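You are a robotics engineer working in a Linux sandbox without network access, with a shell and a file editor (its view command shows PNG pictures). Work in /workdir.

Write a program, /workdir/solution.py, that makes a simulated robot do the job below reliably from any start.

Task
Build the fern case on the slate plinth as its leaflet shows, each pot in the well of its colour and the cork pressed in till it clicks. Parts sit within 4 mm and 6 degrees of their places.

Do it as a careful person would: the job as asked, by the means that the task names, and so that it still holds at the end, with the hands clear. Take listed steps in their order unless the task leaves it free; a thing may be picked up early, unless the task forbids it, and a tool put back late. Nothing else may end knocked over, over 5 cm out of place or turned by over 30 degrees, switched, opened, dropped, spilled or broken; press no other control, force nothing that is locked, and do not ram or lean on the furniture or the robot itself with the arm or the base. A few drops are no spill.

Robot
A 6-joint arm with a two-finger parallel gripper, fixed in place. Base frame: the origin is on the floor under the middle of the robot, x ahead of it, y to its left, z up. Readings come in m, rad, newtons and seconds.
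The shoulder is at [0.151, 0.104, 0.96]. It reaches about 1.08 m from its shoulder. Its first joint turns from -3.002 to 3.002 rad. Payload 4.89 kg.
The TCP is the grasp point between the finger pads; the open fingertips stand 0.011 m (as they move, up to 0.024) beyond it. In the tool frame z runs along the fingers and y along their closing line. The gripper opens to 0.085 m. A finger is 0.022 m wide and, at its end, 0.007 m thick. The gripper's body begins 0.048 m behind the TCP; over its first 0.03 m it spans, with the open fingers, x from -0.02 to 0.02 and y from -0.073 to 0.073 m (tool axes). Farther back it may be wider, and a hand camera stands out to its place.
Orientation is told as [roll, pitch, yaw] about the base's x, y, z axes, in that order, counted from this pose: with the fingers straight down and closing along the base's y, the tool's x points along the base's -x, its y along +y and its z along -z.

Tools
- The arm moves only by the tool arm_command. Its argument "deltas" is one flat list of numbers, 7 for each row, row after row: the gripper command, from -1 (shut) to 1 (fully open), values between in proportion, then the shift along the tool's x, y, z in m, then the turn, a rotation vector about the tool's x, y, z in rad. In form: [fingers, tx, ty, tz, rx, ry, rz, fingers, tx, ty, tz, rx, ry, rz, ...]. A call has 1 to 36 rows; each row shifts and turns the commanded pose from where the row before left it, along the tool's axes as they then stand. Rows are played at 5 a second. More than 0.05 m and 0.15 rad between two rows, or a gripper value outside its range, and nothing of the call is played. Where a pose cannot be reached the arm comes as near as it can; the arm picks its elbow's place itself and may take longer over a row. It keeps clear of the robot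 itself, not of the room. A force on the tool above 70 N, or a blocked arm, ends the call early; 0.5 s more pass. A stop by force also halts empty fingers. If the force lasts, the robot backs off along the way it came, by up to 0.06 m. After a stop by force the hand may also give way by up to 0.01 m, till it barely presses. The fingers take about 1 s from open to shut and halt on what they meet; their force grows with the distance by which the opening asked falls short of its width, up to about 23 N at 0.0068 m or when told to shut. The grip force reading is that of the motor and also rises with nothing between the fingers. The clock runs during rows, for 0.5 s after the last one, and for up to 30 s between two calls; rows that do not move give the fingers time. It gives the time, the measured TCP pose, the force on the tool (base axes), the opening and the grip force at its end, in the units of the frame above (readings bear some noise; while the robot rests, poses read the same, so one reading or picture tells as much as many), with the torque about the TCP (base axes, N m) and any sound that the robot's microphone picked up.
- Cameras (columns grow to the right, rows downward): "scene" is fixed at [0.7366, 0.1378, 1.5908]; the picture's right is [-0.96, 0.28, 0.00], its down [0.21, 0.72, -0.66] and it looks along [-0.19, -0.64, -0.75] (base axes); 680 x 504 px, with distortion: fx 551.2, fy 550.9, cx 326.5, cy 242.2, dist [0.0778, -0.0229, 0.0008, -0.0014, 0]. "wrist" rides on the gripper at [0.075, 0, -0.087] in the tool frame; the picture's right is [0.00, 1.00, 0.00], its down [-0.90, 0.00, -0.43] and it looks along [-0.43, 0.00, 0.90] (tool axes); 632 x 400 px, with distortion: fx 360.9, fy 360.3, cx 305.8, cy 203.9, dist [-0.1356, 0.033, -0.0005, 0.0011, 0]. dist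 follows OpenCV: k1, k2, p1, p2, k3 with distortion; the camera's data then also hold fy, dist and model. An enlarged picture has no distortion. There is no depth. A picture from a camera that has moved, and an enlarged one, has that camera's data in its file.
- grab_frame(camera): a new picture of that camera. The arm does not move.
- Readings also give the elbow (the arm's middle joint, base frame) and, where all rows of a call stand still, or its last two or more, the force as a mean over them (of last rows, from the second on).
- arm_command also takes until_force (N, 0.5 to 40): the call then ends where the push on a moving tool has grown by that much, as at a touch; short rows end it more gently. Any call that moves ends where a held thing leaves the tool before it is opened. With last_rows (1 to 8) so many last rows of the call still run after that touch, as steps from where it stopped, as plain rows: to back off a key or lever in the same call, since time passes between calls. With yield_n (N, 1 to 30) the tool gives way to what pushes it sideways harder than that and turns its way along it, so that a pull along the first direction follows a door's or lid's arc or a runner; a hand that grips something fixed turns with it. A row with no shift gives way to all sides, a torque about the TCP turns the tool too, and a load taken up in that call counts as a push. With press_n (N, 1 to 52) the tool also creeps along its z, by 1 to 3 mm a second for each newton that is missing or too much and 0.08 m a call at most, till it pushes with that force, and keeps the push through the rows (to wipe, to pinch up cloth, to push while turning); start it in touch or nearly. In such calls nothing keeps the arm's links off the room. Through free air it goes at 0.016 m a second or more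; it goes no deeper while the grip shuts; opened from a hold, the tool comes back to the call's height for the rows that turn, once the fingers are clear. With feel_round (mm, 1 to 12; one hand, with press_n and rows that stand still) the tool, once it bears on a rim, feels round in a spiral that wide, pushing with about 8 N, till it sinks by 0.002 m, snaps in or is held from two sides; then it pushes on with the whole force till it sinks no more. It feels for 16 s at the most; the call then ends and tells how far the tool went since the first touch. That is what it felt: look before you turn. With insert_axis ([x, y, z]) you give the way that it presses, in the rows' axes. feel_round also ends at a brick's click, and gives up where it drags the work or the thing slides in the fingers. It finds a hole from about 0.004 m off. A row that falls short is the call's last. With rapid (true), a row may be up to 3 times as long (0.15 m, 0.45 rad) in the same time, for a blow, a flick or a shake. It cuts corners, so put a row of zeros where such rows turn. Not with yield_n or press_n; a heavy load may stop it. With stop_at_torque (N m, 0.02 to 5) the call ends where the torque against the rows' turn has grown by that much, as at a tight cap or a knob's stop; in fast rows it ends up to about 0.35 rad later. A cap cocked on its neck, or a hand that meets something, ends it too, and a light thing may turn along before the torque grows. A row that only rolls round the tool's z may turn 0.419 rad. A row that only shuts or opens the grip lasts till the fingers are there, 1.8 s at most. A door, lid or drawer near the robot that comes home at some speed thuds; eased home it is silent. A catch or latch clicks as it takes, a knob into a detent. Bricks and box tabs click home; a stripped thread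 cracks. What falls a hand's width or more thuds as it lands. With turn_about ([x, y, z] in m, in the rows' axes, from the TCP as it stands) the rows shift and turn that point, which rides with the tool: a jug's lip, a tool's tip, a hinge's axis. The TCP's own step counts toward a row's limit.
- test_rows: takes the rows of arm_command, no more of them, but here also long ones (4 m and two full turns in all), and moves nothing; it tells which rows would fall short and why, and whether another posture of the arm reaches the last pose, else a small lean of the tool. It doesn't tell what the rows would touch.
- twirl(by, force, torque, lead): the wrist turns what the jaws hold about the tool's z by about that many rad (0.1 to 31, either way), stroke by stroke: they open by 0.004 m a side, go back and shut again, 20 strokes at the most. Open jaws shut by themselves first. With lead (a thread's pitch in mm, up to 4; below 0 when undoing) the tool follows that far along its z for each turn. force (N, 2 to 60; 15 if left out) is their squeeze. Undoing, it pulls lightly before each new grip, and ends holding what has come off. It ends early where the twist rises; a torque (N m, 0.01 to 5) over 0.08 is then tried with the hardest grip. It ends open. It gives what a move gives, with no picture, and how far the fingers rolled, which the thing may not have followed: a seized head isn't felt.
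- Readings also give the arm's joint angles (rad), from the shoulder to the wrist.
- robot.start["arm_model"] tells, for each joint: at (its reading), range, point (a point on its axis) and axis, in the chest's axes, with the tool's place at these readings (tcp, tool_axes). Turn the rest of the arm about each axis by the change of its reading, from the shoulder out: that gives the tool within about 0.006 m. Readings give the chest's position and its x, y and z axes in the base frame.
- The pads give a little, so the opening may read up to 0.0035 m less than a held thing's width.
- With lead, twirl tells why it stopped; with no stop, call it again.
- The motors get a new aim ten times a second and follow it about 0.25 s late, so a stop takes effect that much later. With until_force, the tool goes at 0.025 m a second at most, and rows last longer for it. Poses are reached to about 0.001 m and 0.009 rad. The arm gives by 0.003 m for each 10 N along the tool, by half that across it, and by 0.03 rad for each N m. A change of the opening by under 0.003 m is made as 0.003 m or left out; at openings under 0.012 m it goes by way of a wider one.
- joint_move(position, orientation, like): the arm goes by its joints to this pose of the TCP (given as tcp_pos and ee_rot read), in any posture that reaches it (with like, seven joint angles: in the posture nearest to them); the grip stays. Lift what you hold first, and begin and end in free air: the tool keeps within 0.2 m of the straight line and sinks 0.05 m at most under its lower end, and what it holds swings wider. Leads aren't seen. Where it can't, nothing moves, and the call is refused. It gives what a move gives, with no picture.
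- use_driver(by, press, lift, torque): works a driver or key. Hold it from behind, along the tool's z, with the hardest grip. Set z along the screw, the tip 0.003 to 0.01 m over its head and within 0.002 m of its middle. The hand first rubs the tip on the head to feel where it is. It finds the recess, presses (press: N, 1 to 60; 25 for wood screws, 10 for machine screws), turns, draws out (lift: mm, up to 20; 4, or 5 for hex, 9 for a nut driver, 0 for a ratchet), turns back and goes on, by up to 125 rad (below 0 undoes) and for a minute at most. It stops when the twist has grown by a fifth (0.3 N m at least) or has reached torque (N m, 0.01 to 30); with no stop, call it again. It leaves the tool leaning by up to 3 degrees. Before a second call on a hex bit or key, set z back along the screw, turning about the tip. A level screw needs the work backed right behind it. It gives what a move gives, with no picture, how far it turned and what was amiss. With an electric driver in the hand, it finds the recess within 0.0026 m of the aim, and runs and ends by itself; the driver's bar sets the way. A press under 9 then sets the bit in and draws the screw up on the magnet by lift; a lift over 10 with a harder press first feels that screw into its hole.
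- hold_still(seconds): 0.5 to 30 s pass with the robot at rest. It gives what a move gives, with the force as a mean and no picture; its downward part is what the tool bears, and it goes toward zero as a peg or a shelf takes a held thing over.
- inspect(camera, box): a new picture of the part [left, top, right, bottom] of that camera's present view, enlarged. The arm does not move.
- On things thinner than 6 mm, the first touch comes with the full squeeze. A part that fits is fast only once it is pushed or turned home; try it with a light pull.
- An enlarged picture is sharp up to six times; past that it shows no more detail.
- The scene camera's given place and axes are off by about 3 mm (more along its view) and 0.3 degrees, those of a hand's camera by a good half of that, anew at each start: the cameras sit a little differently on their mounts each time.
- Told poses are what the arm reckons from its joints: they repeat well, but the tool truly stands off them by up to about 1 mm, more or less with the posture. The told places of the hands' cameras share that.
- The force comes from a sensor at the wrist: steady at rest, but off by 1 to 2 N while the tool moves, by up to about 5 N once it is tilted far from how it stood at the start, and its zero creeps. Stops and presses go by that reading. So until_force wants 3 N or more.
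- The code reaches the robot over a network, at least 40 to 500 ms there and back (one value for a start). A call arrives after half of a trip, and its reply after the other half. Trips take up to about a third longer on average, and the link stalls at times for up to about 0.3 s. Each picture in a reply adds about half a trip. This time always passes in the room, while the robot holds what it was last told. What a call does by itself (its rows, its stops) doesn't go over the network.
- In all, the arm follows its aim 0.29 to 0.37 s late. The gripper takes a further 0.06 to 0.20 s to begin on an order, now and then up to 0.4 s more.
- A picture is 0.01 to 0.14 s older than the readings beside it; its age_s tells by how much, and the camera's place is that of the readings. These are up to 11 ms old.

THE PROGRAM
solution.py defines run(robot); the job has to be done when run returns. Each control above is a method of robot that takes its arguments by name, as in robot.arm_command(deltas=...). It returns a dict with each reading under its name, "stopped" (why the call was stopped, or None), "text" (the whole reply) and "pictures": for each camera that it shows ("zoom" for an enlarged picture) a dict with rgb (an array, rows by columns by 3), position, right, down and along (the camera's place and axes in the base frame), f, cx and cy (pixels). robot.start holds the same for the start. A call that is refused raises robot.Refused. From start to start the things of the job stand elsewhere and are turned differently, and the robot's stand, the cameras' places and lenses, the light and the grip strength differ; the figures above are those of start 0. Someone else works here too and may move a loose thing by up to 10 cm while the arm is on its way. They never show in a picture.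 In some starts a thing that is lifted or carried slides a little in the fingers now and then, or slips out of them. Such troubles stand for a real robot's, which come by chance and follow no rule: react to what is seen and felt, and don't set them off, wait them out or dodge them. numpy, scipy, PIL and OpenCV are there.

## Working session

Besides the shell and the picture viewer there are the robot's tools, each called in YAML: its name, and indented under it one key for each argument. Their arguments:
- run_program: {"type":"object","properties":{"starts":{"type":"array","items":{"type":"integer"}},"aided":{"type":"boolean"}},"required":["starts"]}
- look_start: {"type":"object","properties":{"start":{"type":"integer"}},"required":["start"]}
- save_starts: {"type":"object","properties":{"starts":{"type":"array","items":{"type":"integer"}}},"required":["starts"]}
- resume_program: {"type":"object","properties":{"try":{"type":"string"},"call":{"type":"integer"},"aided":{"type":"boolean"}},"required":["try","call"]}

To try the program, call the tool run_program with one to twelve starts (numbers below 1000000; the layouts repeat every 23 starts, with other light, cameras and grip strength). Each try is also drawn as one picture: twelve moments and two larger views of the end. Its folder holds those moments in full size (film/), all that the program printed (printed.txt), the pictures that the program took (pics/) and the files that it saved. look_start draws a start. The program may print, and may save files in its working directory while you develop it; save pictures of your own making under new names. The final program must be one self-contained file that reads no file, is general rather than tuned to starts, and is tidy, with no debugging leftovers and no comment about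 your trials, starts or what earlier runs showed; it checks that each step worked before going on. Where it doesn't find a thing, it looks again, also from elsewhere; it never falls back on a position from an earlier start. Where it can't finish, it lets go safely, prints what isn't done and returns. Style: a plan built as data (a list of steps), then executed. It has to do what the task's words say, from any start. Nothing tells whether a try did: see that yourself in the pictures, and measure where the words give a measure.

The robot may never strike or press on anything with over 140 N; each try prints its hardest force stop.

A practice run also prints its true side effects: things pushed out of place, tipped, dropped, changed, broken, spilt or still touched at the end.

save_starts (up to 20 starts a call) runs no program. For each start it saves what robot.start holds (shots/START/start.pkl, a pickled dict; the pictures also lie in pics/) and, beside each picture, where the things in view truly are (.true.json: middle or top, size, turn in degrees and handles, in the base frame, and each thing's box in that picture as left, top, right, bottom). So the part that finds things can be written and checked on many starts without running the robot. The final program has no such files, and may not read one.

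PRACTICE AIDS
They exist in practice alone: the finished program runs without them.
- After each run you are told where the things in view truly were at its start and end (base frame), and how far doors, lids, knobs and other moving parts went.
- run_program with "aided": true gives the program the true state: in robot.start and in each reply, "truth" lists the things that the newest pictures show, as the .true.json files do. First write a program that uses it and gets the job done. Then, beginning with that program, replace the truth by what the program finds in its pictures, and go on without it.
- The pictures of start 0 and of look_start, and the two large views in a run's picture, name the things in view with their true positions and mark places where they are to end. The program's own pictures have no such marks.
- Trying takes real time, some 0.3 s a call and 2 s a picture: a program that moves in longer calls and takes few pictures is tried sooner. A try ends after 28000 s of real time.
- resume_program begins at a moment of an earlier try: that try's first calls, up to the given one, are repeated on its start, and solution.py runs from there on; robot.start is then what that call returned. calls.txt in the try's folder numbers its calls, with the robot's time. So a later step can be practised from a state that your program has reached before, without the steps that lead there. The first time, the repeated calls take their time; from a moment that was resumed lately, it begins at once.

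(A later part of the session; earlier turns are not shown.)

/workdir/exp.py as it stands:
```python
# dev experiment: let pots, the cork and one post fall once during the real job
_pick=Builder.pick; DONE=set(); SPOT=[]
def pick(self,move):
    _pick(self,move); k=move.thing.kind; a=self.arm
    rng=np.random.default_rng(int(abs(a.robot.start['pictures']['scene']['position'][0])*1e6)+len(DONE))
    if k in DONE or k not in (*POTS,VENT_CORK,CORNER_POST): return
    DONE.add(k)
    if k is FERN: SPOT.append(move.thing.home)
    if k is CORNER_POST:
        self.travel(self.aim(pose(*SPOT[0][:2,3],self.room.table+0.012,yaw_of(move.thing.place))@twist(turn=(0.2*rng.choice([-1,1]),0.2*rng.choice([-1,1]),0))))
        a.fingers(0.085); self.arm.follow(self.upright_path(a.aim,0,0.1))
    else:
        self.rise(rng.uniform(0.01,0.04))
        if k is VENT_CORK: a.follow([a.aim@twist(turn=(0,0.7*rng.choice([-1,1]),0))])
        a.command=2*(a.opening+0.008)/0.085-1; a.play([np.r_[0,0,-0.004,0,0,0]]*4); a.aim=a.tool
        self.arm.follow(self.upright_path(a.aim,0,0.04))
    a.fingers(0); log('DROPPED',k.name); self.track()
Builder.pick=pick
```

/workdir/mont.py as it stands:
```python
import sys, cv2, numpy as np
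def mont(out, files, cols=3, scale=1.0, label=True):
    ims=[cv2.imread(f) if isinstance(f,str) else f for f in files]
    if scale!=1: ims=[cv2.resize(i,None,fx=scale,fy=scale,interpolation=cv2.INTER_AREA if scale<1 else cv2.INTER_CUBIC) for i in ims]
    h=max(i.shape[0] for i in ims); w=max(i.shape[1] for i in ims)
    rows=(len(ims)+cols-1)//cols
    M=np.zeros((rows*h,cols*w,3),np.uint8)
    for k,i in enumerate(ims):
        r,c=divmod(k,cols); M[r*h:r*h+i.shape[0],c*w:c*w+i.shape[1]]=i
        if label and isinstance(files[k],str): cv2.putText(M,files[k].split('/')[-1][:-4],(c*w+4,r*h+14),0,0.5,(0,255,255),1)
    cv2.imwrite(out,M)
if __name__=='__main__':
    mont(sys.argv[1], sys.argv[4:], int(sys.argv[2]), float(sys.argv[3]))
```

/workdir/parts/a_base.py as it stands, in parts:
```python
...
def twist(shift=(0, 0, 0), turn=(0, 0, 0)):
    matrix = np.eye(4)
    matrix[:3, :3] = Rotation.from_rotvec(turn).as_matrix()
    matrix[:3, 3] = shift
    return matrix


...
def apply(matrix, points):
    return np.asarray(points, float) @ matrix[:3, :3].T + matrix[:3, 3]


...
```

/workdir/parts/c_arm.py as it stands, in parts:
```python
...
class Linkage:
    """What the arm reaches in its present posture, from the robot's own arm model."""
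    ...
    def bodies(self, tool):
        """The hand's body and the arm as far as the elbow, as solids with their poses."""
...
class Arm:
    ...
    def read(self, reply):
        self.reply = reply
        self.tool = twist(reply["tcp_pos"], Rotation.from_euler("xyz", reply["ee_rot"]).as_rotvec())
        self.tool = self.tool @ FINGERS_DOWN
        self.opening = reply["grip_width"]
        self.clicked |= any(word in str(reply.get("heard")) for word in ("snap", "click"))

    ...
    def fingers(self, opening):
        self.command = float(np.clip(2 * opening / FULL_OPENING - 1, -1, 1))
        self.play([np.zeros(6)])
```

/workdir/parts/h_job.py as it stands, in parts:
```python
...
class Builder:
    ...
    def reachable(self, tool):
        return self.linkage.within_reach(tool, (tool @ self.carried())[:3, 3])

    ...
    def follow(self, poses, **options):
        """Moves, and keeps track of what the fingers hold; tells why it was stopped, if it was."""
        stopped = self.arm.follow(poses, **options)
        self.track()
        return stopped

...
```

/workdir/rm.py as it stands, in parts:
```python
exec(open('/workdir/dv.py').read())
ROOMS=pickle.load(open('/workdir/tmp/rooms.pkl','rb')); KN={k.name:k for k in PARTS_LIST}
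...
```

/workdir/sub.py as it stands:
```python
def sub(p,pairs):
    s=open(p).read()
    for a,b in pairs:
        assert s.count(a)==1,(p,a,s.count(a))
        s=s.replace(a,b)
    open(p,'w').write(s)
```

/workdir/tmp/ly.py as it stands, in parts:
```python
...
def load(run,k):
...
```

View /workdir/tmp/f.png

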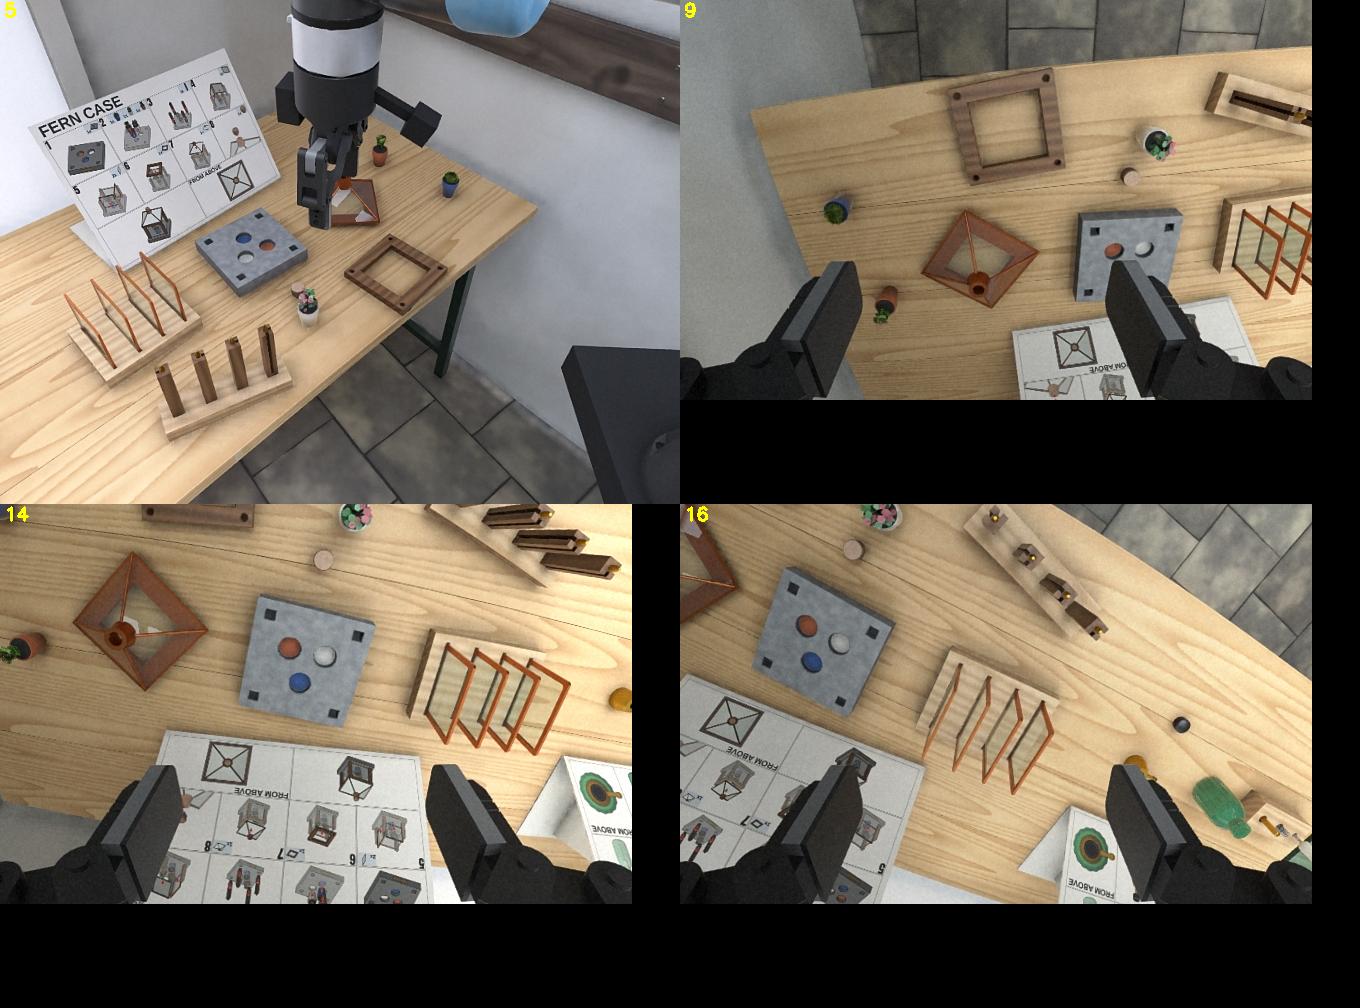

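```bash
cd /workdir && python3 - <<'E'
from sub import sub
sub('exp.py',[("        if k is VENT_CORK: a.follow([a.aim@twist(turn=(0,0.7*rng.choice([-1,1]),0))])\n",
"        if k is VENT_CORK or rng.random()<0.7:\n            a.follow([self.reachable(a.aim@twist(turn=(0,0.55*rng.choice([-1,1]),0)))]); a.fingers(0.07)\n")])
E
```

```text
(no output)
```

run_program:
  starts: [100,101,102,103,115]

```text
start 100: the program ran to its end; ended at 368 s after 198 calls; force stops 0; side effects: case nerve pot broken; picture: runs/019_start100/film.png
truly, at the start (base frame, m): slate plinth middle [0.725, -0.372, 0.755], turned 129.0 degrees; fern pot middle [0.395, -0.562, 0.778], turned -146.0 degrees; nerve plant pot middle [0.529, -0.22, 0.778], turned 160.0 degrees; moss pot middle [0.407, -0.639, 0.769], turned -123.0 degrees; corner post middle [0.751, -0.09, 0.819], turned -45.0 degrees; corner post middle [0.715, -0.125, 0.819], turned -135.0 degrees; corner post middle [0.68, -0.161, 0.819], turned -135.0 degrees; corner post middle [0.645, -0.196, 0.819], turned 135.0 degrees; clear pane middle [0.919, -0.147, 0.803], turned -60.0 degrees; clear pane middle [0.881, -0.169, 0.803], turned -60.0 degrees; clear pane middle [0.843, -0.192, 0.803], turned -60.0 degrees; clear pane middle [0.805, -0.214, 0.803], turned -60.0 degrees; oak frame middle [0.428, -0.386, 0.748], turned -136.0 degrees; glazed roof middle [0.549, -0.557, 0.78], turned -134.0 degrees; vent cork middle [0.59, -0.717, 0.753], turned 157.0 degrees; post holder middle [0.698, -0.143, 0.753], turned -135.0 degrees
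truly, at the end (base frame, m): slate plinth middle [0.725, -0.372, 0.755], turned 129.0 degrees; fern pot middle [0.725, -0.403, 0.799], turned -147.0 degrees; nerve plant pot middle [-2.455, 7.624, -59.974], turned 141.0 degrees; moss pot middle [0.407, -0.639, 0.769], turned -123.0 degrees; corner post middle [0.751, -0.09, 0.819], turned -45.0 degrees; corner post middle [0.715, -0.125, 0.819], turned -135.0 degrees; corner post middle [0.68, -0.161, 0.819], turned -135.0 degrees; corner post middle [0.645, -0.196, 0.819], turned 135.0 degrees; clear pane middle [0.919, -0.147, 0.803], turned -60.0 degrees; clear pane middle [0.881, -0.169, 0.803], turned -60.0 degrees; clear pane middle [0.843, -0.192, 0.803], turned -60.0 degrees; clear pane middle [0.805, -0.214, 0.803], turned -60.0 degrees; oak frame middle [0.428, -0.386, 0.748], turned -136.0 degrees; glazed roof middle [0.549, -0.557, 0.78], turned -134.0 degrees; vent cork middle [0.59, -0.717, 0.753], turned 157.0 degrees
fern pot: it slipped out of the fingers
nerve plant pot: it slipped out of the fingers
nerve plant pot: it isn't found
nerve plant pot: it isn't found
nerve plant pot: it isn't found
nerve plant pot: it isn't found
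nerve plant pot: it isn't found
Stopped, for it isn't found. Not done: nerve plant pot, moss pot, front left post, front right post, back right post, back left post, back pane, left pane, front pane, right pane, oak frame, roof, cork.

start 101: the program ran to its end; ended at 1491 s after 672 calls; force stops 0; side effects: none; picture: runs/019_start101/film.png
truly, at the start (base frame, m): slate plinth middle [0.624, -0.423, 0.755], turned -137.0 degrees; fern pot middle [0.619, -0.781, 0.778], turned -100.0 degrees; nerve plant pot middle [0.258, -0.562, 0.778], turned 177.0 degrees; moss pot middle [0.437, -0.759, 0.769], turned -37.0 degrees; corner post middle [0.674, -0.126, 0.819], turned -42.0 degrees; corner post middle [0.641, -0.163, 0.819], turned -132.0 degrees; corner post middle [0.607, -0.201, 0.819], turned -132.0 degrees; corner post middle [0.574, -0.238, 0.819], turned 138.0 degrees; clear pane middle [0.875, -0.249, 0.803], turned -55.0 degrees; clear pane middle [0.839, -0.274, 0.803], turned -55.0 degrees; clear pane middle [0.803, -0.299, 0.803], turned -55.0 degrees; clear pane middle [0.767, -0.324, 0.803], turned -55.0 degrees; oak frame middle [0.397, -0.494, 0.748], turned -136.0 degrees; glazed roof middle [0.501, -0.644, 0.78], turned -142.0 degrees; vent cork middle [0.203, -0.585, 0.753], turned -139.0 degrees; post holder middle [0.624, -0.182, 0.753], turned -132.0 degrees
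truly, at the end (base frame, m): slate plinth middle [0.624, -0.423, 0.755], turned -137.0 degrees; fern pot middle [0.657, -0.421, 0.799], turned 70.0 degrees; nerve plant pot middle [0.621, -0.455, 0.799], turned 93.0 degrees; moss pot middle [0.607, -0.404, 0.79], turned 16.0 degrees; corner post middle [0.627, -0.338, 0.824], turned -136.0 degrees; corner post middle [0.539, -0.42, 0.824], turned -46.0 degrees; corner post middle [0.622, -0.508, 0.824], turned 43.0 degrees; corner post middle [0.709, -0.425, 0.824], turned 133.0 degrees; clear pane middle [0.665, -0.467, 0.826], turned -137.0 degrees; clear pane middle [0.581, -0.465, 0.826], turned -47.0 degrees; clear pane middle [0.583, -0.38, 0.826], turned -137.0 degrees; clear pane middle [0.669, -0.382, 0.826], turned -47.0 degrees; oak frame middle [0.625, -0.423, 0.89], turned -137.0 degrees; glazed roof middle [0.625, -0.422, 0.93], turned -137.0 degrees; vent cork middle [0.625, -0.422, 0.973], turned 179.0 degrees; fern case leaflet middle [0.902, -0.534, 0.873], turned -137.0 degrees
fern pot: it slipped out of the fingers
fern pot: it has to be set down and taken anew
nerve plant pot: it slipped out of the fingers
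moss pot: it slipped out of the fingers
front left post: it slipped out of the fingers
back left post: it has to be set down and taken anew
back left post: it has to be set down and taken anew
cork: it slipped out of the fingers
cork: it isn't where it was
The fern case is built.

start 102: the program ran to its end; ended at 959 s after 471 calls; force stops 0; side effects: none; picture: runs/019_start102/film.png
truly, at the start (base frame, m): slate plinth middle [0.596, -0.47, 0.755], turned -163.0 degrees; fern pot middle [0.203, -0.554, 0.778], turned 76.0 degrees; nerve plant pot middle [0.479, -0.299, 0.778], turned -164.0 degrees; moss pot middle [0.389, -0.748, 0.769], turned -150.0 degrees; corner post middle [0.704, -0.105, 0.819], turned -39.0 degrees; corner post middle [0.672, -0.144, 0.819], turned -129.0 degrees; corner post middle [0.641, -0.183, 0.819], turned -129.0 degrees; corner post middle [0.61, -0.222, 0.819], turned 141.0 degrees; clear pane middle [0.797, -0.205, 0.803], turned -40.0 degrees; clear pane middle [0.769, -0.239, 0.803], turned -40.0 degrees; clear pane middle [0.741, -0.272, 0.803], turned -40.0 degrees; clear pane middle [0.712, -0.306, 0.803], turned -40.0 degrees; oak frame middle [0.357, -0.531, 0.748], turned -133.0 degrees; glazed roof middle [0.48, -0.656, 0.78], turned -123.0 degrees; vent cork middle [0.259, -0.701, 0.753], turned -119.0 degrees
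truly, at the end (base frame, m): slate plinth middle [0.596, -0.47, 0.755], turned -163.0 degrees; fern pot middle [0.626, -0.483, 0.799], turned -98.0 degrees; nerve plant pot middle [0.578, -0.497, 0.799], turned 66.0 degrees; moss pot middle [0.59, -0.446, 0.79], turned -180.0 degrees; corner post middle [0.521, -0.429, 0.824], turned -74.0 degrees; corner post middle [0.636, -0.395, 0.824], turned -164.0 degrees; corner post middle [0.556, -0.544, 0.824], turned 16.0 degrees; corner post middle [0.147, -0.628, 0.749], turned 151.0 degrees; clear pane middle [0.797, -0.205, 0.803], turned -40.0 degrees; clear pane middle [0.769, -0.239, 0.803], turned -40.0 degrees; clear pane middle [0.741, -0.272, 0.803], turned -40.0 degrees; clear pane middle [0.712, -0.306, 0.803], turned -40.0 degrees; oak frame middle [0.357, -0.531, 0.748], turned -133.0 degrees; glazed roof middle [0.48, -0.655, 0.78], turned -123.0 degrees; vent cork middle [0.259, -0.701, 0.753], turned -119.0 degrees
fern pot: it slipped out of the fingers
nerve plant pot: it slipped out of the fingers
moss pot: it slipped out of the fingers
moss pot: it has to be set down and taken anew
front left post: it slipped out of the fingers
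back left post: no grip is free and within reach
back left post: no grip is free and within reach
back left post: no grip is free and within reach
back left post: no grip is free and within reach
back left post: no grip is free and within reach
back left post: no grip is free and within reach
Stopped, for no grip is free and within reach. Not done: back left post, back pane, left pane, front pane, right pane, oak frame, roof, cork.

start 103: the program ran to its end; ended at 943 s after 540 calls; force stops 0; side effects: none; picture: runs/019_start103/film.png
truly, at the start (base frame, m): slate plinth middle [0.712, -0.447, 0.755], turned 41.0 degrees; fern pot middle [0.45, -0.762, 0.778], turned 82.0 degrees; nerve plant pot middle [0.587, -0.287, 0.778], turned -135.0 degrees; moss pot middle [0.298, -0.653, 0.769], turned 83.0 degrees; corner post middle [0.771, -0.096, 0.819], turned -62.0 degrees; corner post middle [0.727, -0.12, 0.819], turned -152.0 degrees; corner post middle [0.683, -0.144, 0.819], turned -152.0 degrees; corner post middle [0.639, -0.167, 0.819], turned 118.0 degrees; clear pane middle [0.929, -0.205, 0.803], turned -43.0 degrees; clear pane middle [0.899, -0.237, 0.803], turned -43.0 degrees; clear pane middle [0.869, -0.269, 0.803], turned -43.0 degrees; clear pane middle [0.839, -0.301, 0.803], turned -43.0 degrees; oak frame middle [0.427, -0.406, 0.748], turned -130.0 degrees; glazed roof middle [0.532, -0.609, 0.78], turned -174.0 degrees; vent cork middle [0.611, -0.346, 0.753], turned 35.0 degrees; post holder middle [0.705, -0.132, 0.753], turned -152.0 degrees
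truly, at the end (base frame, m): slate plinth middle [0.712, -0.447, 0.755], turned 41.0 degrees; fern pot middle [0.679, -0.447, 0.799], turned 46.0 degrees; nerve plant pot middle [0.717, -0.415, 0.799], turned -71.0 degrees; moss pot middle [0.729, -0.466, 0.79], turned 159.0 degrees; corner post middle [0.718, -0.362, 0.824], turned -139.0 degrees; corner post middle [0.707, -0.532, 0.824], turned 41.0 degrees; corner post middle [0.797, -0.452, 0.824], turned 131.0 degrees; corner post middle [0.628, -0.442, 0.824], turned -49.0 degrees; clear pane middle [0.757, -0.407, 0.826], turned -49.0 degrees; clear pane middle [0.751, -0.492, 0.826], turned 42.0 degrees; clear pane middle [0.668, -0.488, 0.826], turned -49.0 degrees; clear pane middle [0.674, -0.402, 0.826], turned 42.0 degrees; oak frame middle [0.713, -0.447, 0.89], turned -138.0 degrees; glazed roof middle [0.713, -0.447, 0.93], turned -139.0 degrees; vent cork middle [0.713, -0.447, 0.973], turned 24.0 degrees; fern case leaflet middle [0.891, -0.604, 0.873], turned -132.0 degrees
fern pot: it slipped out of the fingers
nerve plant pot: it slipped out of the fingers
moss pot: it slipped out of the fingers
front left post: the arm was stopped in row 6: the arm was blocked (forearm on something outside); the commanded pose is now the measured one
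cork: it isn't where it was
cork: it slipped out of the fingers
The fern case is built.

start 115: the program ran to its end; ended at 1247 s after 584 calls; force stops 0; side effects: none; picture: runs/019_start115/film.png
truly, at the start (base frame, m): slate plinth middle [0.641, -0.497, 0.755], turned 73.0 degrees; fern pot middle [0.314, -0.705, 0.778], turned -166.0 degrees; nerve plant pot middle [0.223, -0.572, 0.778], turned 168.0 degrees; moss pot middle [0.384, -0.801, 0.769], turned 151.0 degrees; corner post middle [0.704, -0.194, 0.819], turned -58.0 degrees; corner post middle [0.662, -0.22, 0.819], turned -148.0 degrees; corner post middle [0.619, -0.247, 0.819], turned -148.0 degrees; corner post middle [0.577, -0.273, 0.819], turned 122.0 degrees; clear pane middle [0.835, -0.252, 0.803], turned -49.0 degrees; clear pane middle [0.802, -0.281, 0.803], turned -49.0 degrees; clear pane middle [0.769, -0.31, 0.803], turned -49.0 degrees; clear pane middle [0.736, -0.34, 0.803], turned -49.0 degrees; oak frame middle [0.385, -0.539, 0.748], turned -136.0 degrees; glazed roof middle [0.516, -0.716, 0.78], turned -150.0 degrees; vent cork middle [0.353, -0.875, 0.753], turned -35.0 degrees; post holder middle [0.641, -0.233, 0.753], turned -148.0 degrees
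truly, at the end (base frame, m): slate plinth middle [0.641, -0.497, 0.755], turned 73.0 degrees; fern pot middle [0.615, -0.515, 0.799], turned -139.0 degrees; nerve plant pot middle [0.63, -0.467, 0.799], turned 166.0 degrees; moss pot middle [0.665, -0.506, 0.79], turned 163.0 degrees; corner post middle [0.602, -0.422, 0.824], turned -108.0 degrees; corner post middle [0.716, -0.458, 0.824], turned 162.0 degrees; corner post middle [0.68, -0.573, 0.824], turned 73.0 degrees; corner post middle [0.349, -0.679, 0.749], turned -61.0 degrees; clear pane middle [0.835, -0.252, 0.803], turned -49.0 degrees; clear pane middle [0.802, -0.281, 0.803], turned -49.0 degrees; clear pane middle [0.769, -0.31, 0.803], turned -49.0 degrees; clear pane middle [0.736, -0.34, 0.803], turned -49.0 degrees; oak frame middle [0.385, -0.539, 0.748], turned -136.0 degrees; glazed roof middle [0.516, -0.716, 0.78], turned -150.0 degrees; vent cork middle [0.353, -0.875, 0.753], turned -35.0 degrees
fern pot: it slipped out of the fingers
fern pot: it has to be set down and taken anew
nerve plant pot: it slipped out of the fingers
moss pot: it slipped out of the fingers
moss pot: it has to be set down and taken anew
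moss pot: it has to be set down and taken anew
front left post: it slipped out of the fingers
back left post: it has to be set down and taken anew
back left post: it slipped out of the fingers
back left post: it isn't where it was
back left post: it isn't where it was
back left post: it isn't where it was
back left post: it isn't where it was
Stopped, for it isn't where it was. Not done: back left post, back pane, left pane, front pane, right pane, oak frame, roof, cork.
```

```bash
cd /workdir && grep -n -B7 -A12 "blocked" runs/019_start103/log.txt | grep -v fit | cut -c1-210 | head -30; cat > tmp/rp.py <<'E'
import pickle,glob
def replies(run):
    out=[]
    with open(glob.glob(f'/workdir/runs/{run}*/replies.pkl')[0],'rb') as f:
        while True:
            try: out.append(pickle.load(f))
            except EOFError: return out
E
python3 - <<'E'
exec(open('/workdir/dv.py').read()); exec(open('/workdir/tmp/rp.py').read())
R=replies('019_start103'); L=Linkage(R[0][2]); d=pickle.load(open('/workdir/runs/019_start103/stock1.pkl','rb')); print(d['walls'],d['outline'].round(3).tolist())
for i,(n,k,r) in enumerate(R):
    if r.get('stopped') and 'blocked' in r['stopped']:
        T=twist(r['tcp_pos'],Rotation.from_euler('xyz',r['ee_rot']).as_rotvec())@FINGERS_DOWN
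        print(i,r['text'][:600]); 
        for s,p in L.bodies(T):
            c=apply(p,s.corners); print([round(float(o-(c@n).max()),3) for n,o in d['walls']],c[np.argmax(c@d['walls'][0][0])].round(3))
E
```

```text
471-> pick 
472- c209 arm n14 {'until_force': 6.0} t369 p[0.6377, -0.1676, 0.8525] r[-0.004, 0.002, 0.483] F[0.6, 0.7, 0.4] T[-0.08, 0.11, 0.03] w0.0280  
473- c210 arm n1  t370 p[0.6378, -0.1677, 0.8525] r[0.004, -0.002, 0.484] F[0.3, 0.7, 0.1] T[-0.06, 0.02, 0.01] w0.0180  
474- c211 arm n3  t372 p[0.6379, -0.1678, 0.8819] r[0.004, -0.002, 0.484] F[0.3, 0.5, -0.5] T[-0.06, 0.05, -0.01] w0.0180  
475- c212 arm n26  t378 p[0.4197, -0.7537, 1.059] r[-0.197, -0.203, 0.501] F[0.4, -0.2, -0.7] T[0.05, 0.07, 0.02] w0.0180  
476: c213 arm n8 {'until_force': 6.0} t385 p[0.4347, -0.7433, 0.9116] r[-0.208, -0.199, 0.512] F[-0.1, -0.1, -0.3] T[0.03, 0.0, 0.01] w0.0180 stopped in row 6: the arm was blocked (forearm on something  
477:  SETBACK in carry_out the arm was stopped in row 6: the arm was blocked (forearm on something outside); the commanded pose is now the measured one
478-> recover
479-> put_back
480-> set_down  
481- c214 arm n24  t391 p[0.6376, -0.1677, 1.0637] r[0.003, -0.002, 0.482] F[-0.1, -0.2, -0.2] T[0.04, -0.01, -0.01] w0.0180  
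482- c215 arm n6 {'until_force': 6.0} t398 p[0.6377, -0.1682, 0.9211] r[0.003, -0.002, 0.482] F[0.3, 0.3, -0.1] T[-0.04, 0.06, 0.01] w0.0180  
483-> measure_held  
[(array([-0.70710678, -0.70710678,  0.        ]), np.float64(0.36897752579254806))] [[0.5979999899864197, -1.0980000495910645], [1.305999994277954, -0.3959999978542328], [1.2879999876022339, 0.2759999930858612], [0.9909999966621399, 0.2759999930858612], [0.12399999797344208, -0.593999981880188], [0.11800000071525574, -0.6179999709129333]]
213 t: 385.4
tcp_pos: [0.4347, -0.7433, 0.9116]
ee_rot: [-0.208, -0.199, 0.512]
force: [-0.1, -0.1, -0.3]
ft_torque: [0.03, 0.0, 0.01]
grip_width: 0.018
grip_force: 27.8
joint angles: [-1.337, 0.799, 0.0, 1.101, 2.051, 1.326, -1.81]
elbow: [0.1371, -0.2949, 1.256]
joints allow a turn about the tool's z of: [4.712, -1.222]
the forearm leant on something, up to 56 N
chest position: [0.0, -0.0001, 0.96]
chest axes: [[1.0, -0.0001, 0.0], [0.0001, 1.0, 0.0], [0.0, 0.0, 1.0]]
hardest press of base, trunk or arm so far: 52 N
stops so far: 1
stopped in row 6: the arm was blocked (forearm on something outs
[0.067] [ 0.33  -0.757  1.196]
[0.153] [ 0.431 -0.736  1.061]
[0.036] [ 0.325 -0.795  1.016]
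[0.049] [ 0.338 -0.791  1.153]
[-0.016] [ 0.173 -0.717  1.129]
[-0.003] [ 0.184 -0.711  1.135]
```

```bash
cd /workdir && n=$(grep -n "taken anew" runs/019_start115/log.txt | tail -1 | cut -d: -f1); sed -n "$((n-14)),\$p" runs/019_start115/log.txt | grep -vE "still_there|stock (pane|oak|roof|cork)|look_at" | cut -c1-170 | awk '/> survey/{s=1} /cand|stock/{s=0} !s' | head -95
```

```text
 c417 arm n1  t899 p[0.2137, -0.7532, 0.8416] r[0.0, -0.178, -2.674] F[0.9, 0.6, -0.7] T[-0.08, 0.12, -0.01] w0.0279  
   fit504 measure_waiting POST.blank x1 v[418] (-0.38 1.91 0.00 | 0.00 0.00 -0.88) sup 0.55 n 46
> choose back left post
  = choose DETOUR az 0 lean -100 hold -12 0 79 cost 19.7
 c419 arm n2  t912 p[0.2147, -0.7551, 0.8419] r[0.003, -0.169, -2.698] F[0.1, -0.2, -1.2] T[0.04, 0.05, -0.04] w0.0279  
 c420 arm n2 {'until_force': 6.0} t914 p[0.2147, -0.755, 0.8418] r[0.003, -0.169, -2.698] F[-0.1, 0.0, -0.9] T[0.01, 0.01, -0.04] w0.0279  
 c421 arm n1  t915 p[0.2147, -0.755, 0.8418] r[0.003, -0.169, -2.698] F[-0.1, 0.0, -1.1] T[0.01, 0.02, -0.04] w0.0279  
   fit505 measure_waiting POST.blank x1 v[422] (-0.14 0.05 0.00 | 0.00 0.00 0.09) sup 0.59 n 46
 c423 arm n5 {'until_force': 6.0} t918 p[0.2149, -0.7551, 0.7922] r[0.002, -0.169, -2.688] F[0.0, 1.2, -1.2] T[-0.17, 0.03, 0.01] w0.0279  
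   fit506 measure_waiting POST.blank x1 v[424] (0.60 0.04 0.00 | 0.00 0.00 -0.06) sup 0.56 n 40
> pick 
 c425 arm n5 {'until_force': 6.0} t921 p[0.2144, -0.7555, 0.7714] r[-0.005, -0.174, -2.696] F[-0.2, 1.0, -1.3] T[-0.11, 0.02, 0.01] w0.0279  
 c426 arm n1  t922 p[0.2144, -0.7555, 0.7711] r[-0.005, -0.174, -2.696] F[0.4, 0.8, -0.9] T[-0.1, 0.08, 0.0] w0.0180  
 c427 arm n3  t924 p[0.2142, -0.7555, 0.8006] r[-0.005, -0.174, -2.696] F[0.7, -0.5, -0.8] T[0.09, 0.11, -0.06] w0.0180  
  SETBACK in carry_out it has to be set down and taken anew
> recover
> put_back
> set_down  
 c428 arm n33  t932 p[0.3669, -0.6639, 0.9795] r[-0.003, -0.175, 0.536] F[-0.1, -0.8, -1.6] T[0.15, -0.03, -0.03] w0.0180  
 c429 arm n6 {'until_force': 6.0} t938 p[0.3674, -0.6641, 0.8381] r[-0.003, -0.173, 0.536] F[0.2, 0.4, -1.1] T[-0.05, 0.02, -0.02] w0.0180  
> measure_held  
   fit507 measure_held POST x1 v[430, 431] (0.81 0.20 -2.25 | -0.00 -2.40 0.26) sup 0.58 n 142
   fit508 measure_held POST x1 v[430, 431] (0.82 0.16 -2.25 | -0.01 -2.43 0.51) sup 0.58 n 142
   fit509 measure_held POST x1 v[430, 431] (-9.17 0.13 -2.27 | -0.01 -2.43 0.50) sup 0.58 n 142
   fit510 measure_held POST x1 v[430, 431] (-19.16 0.10 -2.28 | -0.01 -2.44 0.48) sup 0.58 n 142
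   fit511 measure_held POST x1 v[430, 431] (-12.17 -0.51 1.81 | -0.30 4.94 -0.13) sup 0.18 n 179
   fit512 measure_held POST x1 v[430, 431] (-8.32 -0.01 1.21 | -0.48 13.87 -0.29) sup 0.14 n 195
  = measure_held grip (0.35 1.69 -0.42 | -0.00 -2.43 0.26) goal (-62.61 1.41 0.85 | 0.42 -2.35 0.06)
> line_up   
 c432 arm n3 {'until_force': 6.0} t942 p[0.3673, -0.6639, 0.7933] r[-0.006, -0.131, 0.543] F[0.4, -0.4, -1.4] T[0.07, 0.05, -0.01] w0.0180  
> measure_held  
   fit513 measure_held POST x1 v[433, 434] (-0.18 0.29 -0.10 | -0.09 -0.12 0.11) sup 0.52 n 132
   fit514 measure_held POST x1 v[433, 434] (-0.14 0.29 -0.10 | -0.14 -0.26 0.47) sup 0.52 n 133
  = measure_held grip (0.18 1.78 -0.53 | -0.09 -2.55 0.11) goal (-21.78 0.43 0.10 | -0.06 -0.04 -0.19)
  = line_up [0.3  0.45 0.11]
 c435 arm n7 {'until_force': 6.0} t946 p[0.3674, -0.6641, 0.7716] r[-0.007, -0.133, 0.541] F[0.1, -0.2, 0.4] T[0.03, -0.08, -0.05] w0.0180 stopped in row 7: the force on 
  = set_down above -0.3
> release
 c436 arm n1  t947 p[0.3673, -0.664, 0.7715] r[-0.005, -0.133, 0.543] F[-0.2, 0.0, -0.5] T[0.01, -0.04, -0.04] w0.0275  
 c437 arm n5  t949 p[0.3679, -0.6645, 0.8416] r[-0.005, -0.133, 0.543] F[0.0, 0.1, -1.5] T[0.01, -0.01, -0.03] w0.0279  
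> carry_out back left post
> take_stock
   cand527 POST col 0.34 sup 0.20 n 620 at 0.3990 -0.4261 0.8191 yaw -151.3
   cand532 POST col 0.22 sup 0.13 n 974 at 0.5196 -0.6112 0.8191 yaw -162.3
   cand537 POST col 0.19 sup 0.18 n 974 at 0.5380 -0.6144 0.8191 yaw -112.1
   cand542 POST col 0.17 sup 0.18 n 776 at 0.3405 -0.6570 0.8191 yaw -136.0
   cand547 POST col 0.17 sup 0.26 n 418 at 0.7869 -0.3529 0.8191 yaw -36.8
   cand548 POST col 0.66 sup 0.50 n 727 at 0.3430 -0.6761 0.7498 yaw 121.2
   cand549 POST col 0.66 sup 0.53 n 840 at 0.3502 -0.6716 0.7498 yaw 30.9
   cand550 POST col 0.39 sup 0.00 n 0 at 0.7160 -0.3554 0.7498 yaw 133.0
   cand551 POST col 0.39 sup 0.00 n 5 at 0.7194 -0.3591 0.7498 yaw -137.0
   cand552 POST col 0.35 sup 0.22 n 528 at 0.3817 -0.8418 0.7498 yaw -132.9
   cand553 POST col 0.35 sup 0.24 n 646 at 0.3721 -0.8424 0.7498 yaw 46.5
   cand554 POST col 0.28 sup 0.14 n 281 at 0.7077 -0.5967 0.7498 yaw 145.3
   cand555 POST col 0.28 sup 0.13 n 228 at 0.7042 -0.5934 0.7498 yaw -128.8
   cand556 POST col 0.25 sup 0.18 n 648 at 0.4344 -0.9959 0.7498 yaw -40.8
   cand557 POST col 0.25 sup 0.20 n 600 at 0.4380 -0.9927 0.7498 yaw -136.6
  = take_stock 
      stock corner post 0.3502 -0.6716 0.7498 yaw 30.9 tilt 90
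> choose back left post
  = choose  az 0 lean -45 hold -12 0 79 cost 16.1
 c454 arm n16  t986 p[0.3798, -0.6532, 0.9417] r[0.002, 0.782, 0.543] F[0.7, 1.8, -2.0] T[-0.2, 0.26, 0.03] w0.0847  
 c455 arm n5 {'until_force': 6.0} t991 p[0.3808, -0.6535, 0.8383] r[0.0, 0.784, 0.541] F[1.5, 1.1, -1.1] T[-0.11, 0.25, -0.06] w0.0847  
 c456 arm n1  t993 p[0.3808, -0.6535, 0.8383] r[0.0, 0.784, 0.541] F[1.1, 1.1, -0.7] T[-0.09, 0.17, -0.04] w0.0275  
   fit558 measure_waiting POST.blank x1 v[457] (0.10 -0.62 0.00 | 0.00 0.00 0.11) sup 0.55 n 54
> choose back left post
  = choose  az 270 lean 45 hold 12 0 79 cost 16.1
 c458 arm n32  t1002 p[0.379, -0.6553, 0.9375] r[-0.001, -0.788, -2.599] F[1.0, 1.8, -1.5] T[-0.18, 0.26, 0.02] w0.0275  
 c459 arm n5 {'until_force': 6.0} t1007 p[0.379, -0.6555, 0.8401] r[-0.002, -0.787, -2.597] F[0.7, 1.3, -1.8] T[-0.15, 0.23, 0.01] w0.0275  
 c460 arm n1  t1008 p[0.379, -0.6555, 0.8401] r[-0.002, -0.787, -2.597] F[0.7, 1.3, -1.9] T[-0.16, 0.25, 0.01] w0.0275  
   fit559 measure_waiting POST.blank x1 v[461] (-0.78 -0.95 0.00 | 0.00 0.00 -0.11) sup 0.48 n 54
 c462 arm n5 {'until_force': 6.0} t1012 p[0.3819, -0.6572, 0.7908] r[-0.002, -0.787, -2.606] F[1.2, 1.3, -1.1] T[-0.12, 0.22, -0.03] w0.0275  
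   fit560 measure_waiting POST.blank x1 v[463] (-0.50 0.58 0.00 | 0.00 0.00 0.00) sup 0.68 n 75
> pick 
 c464 arm n5 {'until_force': 6.0} t1014 p[0.3812, -0.6581, 0.7681] r[0.009, -0.784, -2.614] F[1.5, 0.5, -1.6] T[-0.06, 0.3, -0.09] w0.0275  
 c465 arm n1  t1016 p[0.3812, -0.6582, 0.7682] r[0.005, -0.777, -2.61] F[1.2, 1.4, -0.9] T[-0.19, 0.29, 0.03] w0.0180  
 c466 arm n3  t1017 p[0.3811, -0.6578, 0.7982] r[0.004, -0.775, -2.609] F[1.7, 0.9, -1.9] T[-0.11, 0.34, -0.08] w0.0180  
> set_down   
 c467 arm n23  t1019 p[0.3802, -0.6575, 0.9658] r[0.004, -0.775, -2.609] F[1.3, 0.8, -2.0] T[-0.11, 0.31, -0.05] w0.0000 stopped in row 7: the held thing left the tool; t
  SETBACK in set_down it slipped out of the fingers
  SETBACK in carry_out it slipped out of the fingers
> recover
 c468 arm n5  t1021 p[0.3805, -0.6575, 1.0355] r[0.004, -0.775, -2.609] F[1.1, 1.3, -2.1] T[-0.17, 0.28, -0.02] w0.0000  
> carry_out back left post
> take_stock
   cand573 POST col 0.35 sup 0.20 n 605 at 0.4042 -0.4268 0.8191 yaw -138.6
   cand578 POST col 0.22 sup 0.18 n 829 at 0.5277 -0.6230 0.8191 yaw -169.4
   cand583 POST col 0.22 sup 0.19 n 746 at 0.4659 -0.4921 0.8191 yaw -144.6
   cand588 POST col 0.19 sup 0.20 n 751 at 0.4669 -0.4934 0.8191 yaw -136.1
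   cand593 POST col 0.18 sup 0.51 n 45 at 1.1052 0.0672 0.8191 yaw -55.5
   cand594 POST col 0.67 sup 0.47 n 586 at 0.3510 -0.6756 0.7498 yaw 28.2
   cand595 POST col 0.67 sup 0.55 n 503 at 0.3472 -0.6776 0.7498 yaw 28.3
   cand596 POST col 0.39 sup 0.00 n 0 at 0.7160 -0.3554 0.7498 yaw 133.0
   cand597 POST col 0.39 sup 0.45 n 66 at 0.7181 -0.3540 0.7498 yaw -146.8
   cand598 POST col 0.35 sup 0.22 n 626 at 0.3730 -0.8421 0.7498 yaw 134.6
```

```bash
cd /workdir && n=$(grep -n "cand598" runs/019_start115/log.txt | tail -1 | cut -d: -f1); sed -n "$n,\$p" runs/019_start115/log.txt | grep -E "choose |measure_wai|stock corner|cand.*col 0.[5-9]" | grep -v "^>" | cut -c1-170 | head -30; t=$(sed -n "$n,\$p" runs/019_start115/log.txt | grep measure_wai | grep fit | head -3 | awk '{print substr($1,4)}'); python3 fv.py 019_start115 560 $t
```

```text
      stock corner post 0.3472 -0.6776 0.7498 yaw 28.3 tilt 90
  = choose  az 0 lean -45 hold -12 0 79 cost 15.1
   fit604 measure_waiting POST.blank x1 v[488] (0.11 -0.92 0.00 | 0.00 0.00 0.37) sup 0.48 n 55
  = choose  az 90 lean -45 hold -12 0 79 cost 15.7
   fit605 measure_waiting POST.blank x1 v[491] (-0.12 0.24 0.00 | 0.00 0.00 -0.30) sup 0.54 n 54
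  = choose  az 0 lean -45 hold -12 0 79 cost 15.1
   fit606 measure_waiting POST.blank x1 v[495] (0.14 -0.02 0.00 | 0.00 0.00 0.10) sup 0.53 n 55
   fit607 measure_waiting POST.blank x1 v[497] (0.27 -0.01 0.00 | 0.00 0.00 -0.17) sup 0.41 n 55
   cand641 POST col 0.65 sup 0.58 n 554 at 0.3470 -0.6779 0.7498 yaw 28.0
   cand642 POST col 0.65 sup 0.54 n 544 at 0.3365 -0.6834 0.7498 yaw 29.9
      stock corner post 0.3470 -0.6779 0.7498 yaw 28.0 tilt 90
  = choose  az 0 lean -45 hold -12 0 79 cost 15.1
   fit651 measure_waiting POST.blank x1 v[518] (0.23 -0.61 0.00 | 0.00 0.00 0.39) sup 0.53 n 54
   fit652 measure_waiting POST.blank x1 v[520] (0.51 0.02 0.00 | 0.00 0.00 0.18) sup 0.38 n 55
   cand686 POST col 0.66 sup 0.50 n 619 at 0.3360 -0.6838 0.7498 yaw 30.3
   cand687 POST col 0.66 sup 0.58 n 583 at 0.3469 -0.6779 0.7498 yaw 28.3
      stock corner post 0.3469 -0.6779 0.7498 yaw 28.3 tilt 90
  = choose  az 0 lean -45 hold -12 0 79 cost 15.1
   fit696 measure_waiting POST.blank x1 v[541] (0.40 -0.77 0.00 | 0.00 0.00 0.20) sup 0.54 n 54
  = choose  az 90 lean -45 hold -12 0 79 cost 15.7
   fit697 measure_waiting POST.blank x1 v[545] (-0.04 0.01 0.00 | 0.00 0.00 0.03) sup 0.55 n 54
  = choose  az 0 lean -45 hold -12 0 79 cost 15.1
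   fit698 measure_waiting POST.blank x1 v[549] (-0.02 0.02 0.00 | 0.00 0.00 -0.04) sup 0.57 n 55
   fit699 measure_waiting POST.blank x1 v[551] (0.31 0.23 0.00 | 0.00 0.00 -0.27) sup 0.43 n 55
  = choose  az 90 lean -45 hold -12 0 79 cost 15.8
   fit700 measure_waiting POST.blank x1 v[554] (-0.26 -0.30 0.00 | 0.00 0.00 0.14) sup 0.53 n 54
  = choose  az 0 lean -45 hold -12 0 79 cost 15.1
   fit701 measure_waiting POST.blank x1 v[557] (0.05 0.09 0.00 | 0.00 0.00 0.09) sup 0.54 n 55
   fit702 measure_waiting POST.blank x1 v[559] (0.29 0.10 0.00 | 0.00 0.00 -0.25) sup 0.41 n 55
   cand736 POST col 0.67 sup 0.47 n 607 at 0.3516 -0.6755 0.7498 yaw 118.3Traceback (most recent call last):
  File "/workdir/fv.py", line 27, in <module>
    d=F[int(t)]; items,vs,hid=rebuild(run,d)
                              ~~~~~~~^^^^^^^
  File "/workdir/fv.py", line 21, in rebuild
    return [(globals()[s],p) for s,p in d['items']],vs,S(d['hiders'])
             ~~~~~~~~~^^^
KeyError: 'POST.blank'
```

View /workdir/tmp/f.png

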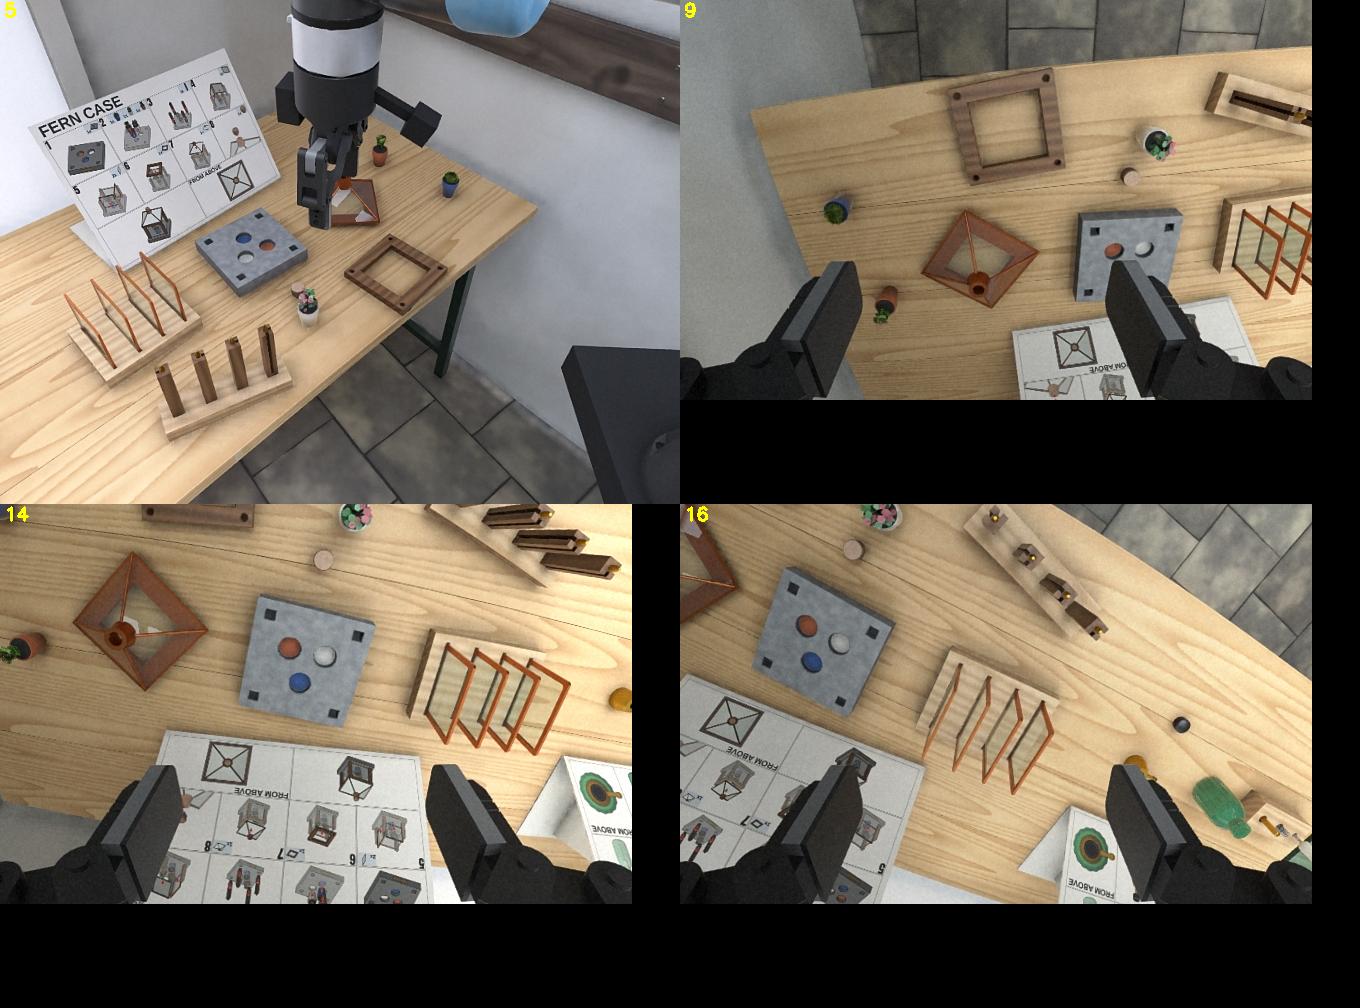

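```bash
cd /workdir && sed -i "s/(globals()\[s\],p) for s,p in d\['items'\]/(eval(s),p) for s,p in d['items']/" fv.py && python3 fv.py 019_start115 604 605 606 607
```

```text
(no output)
```

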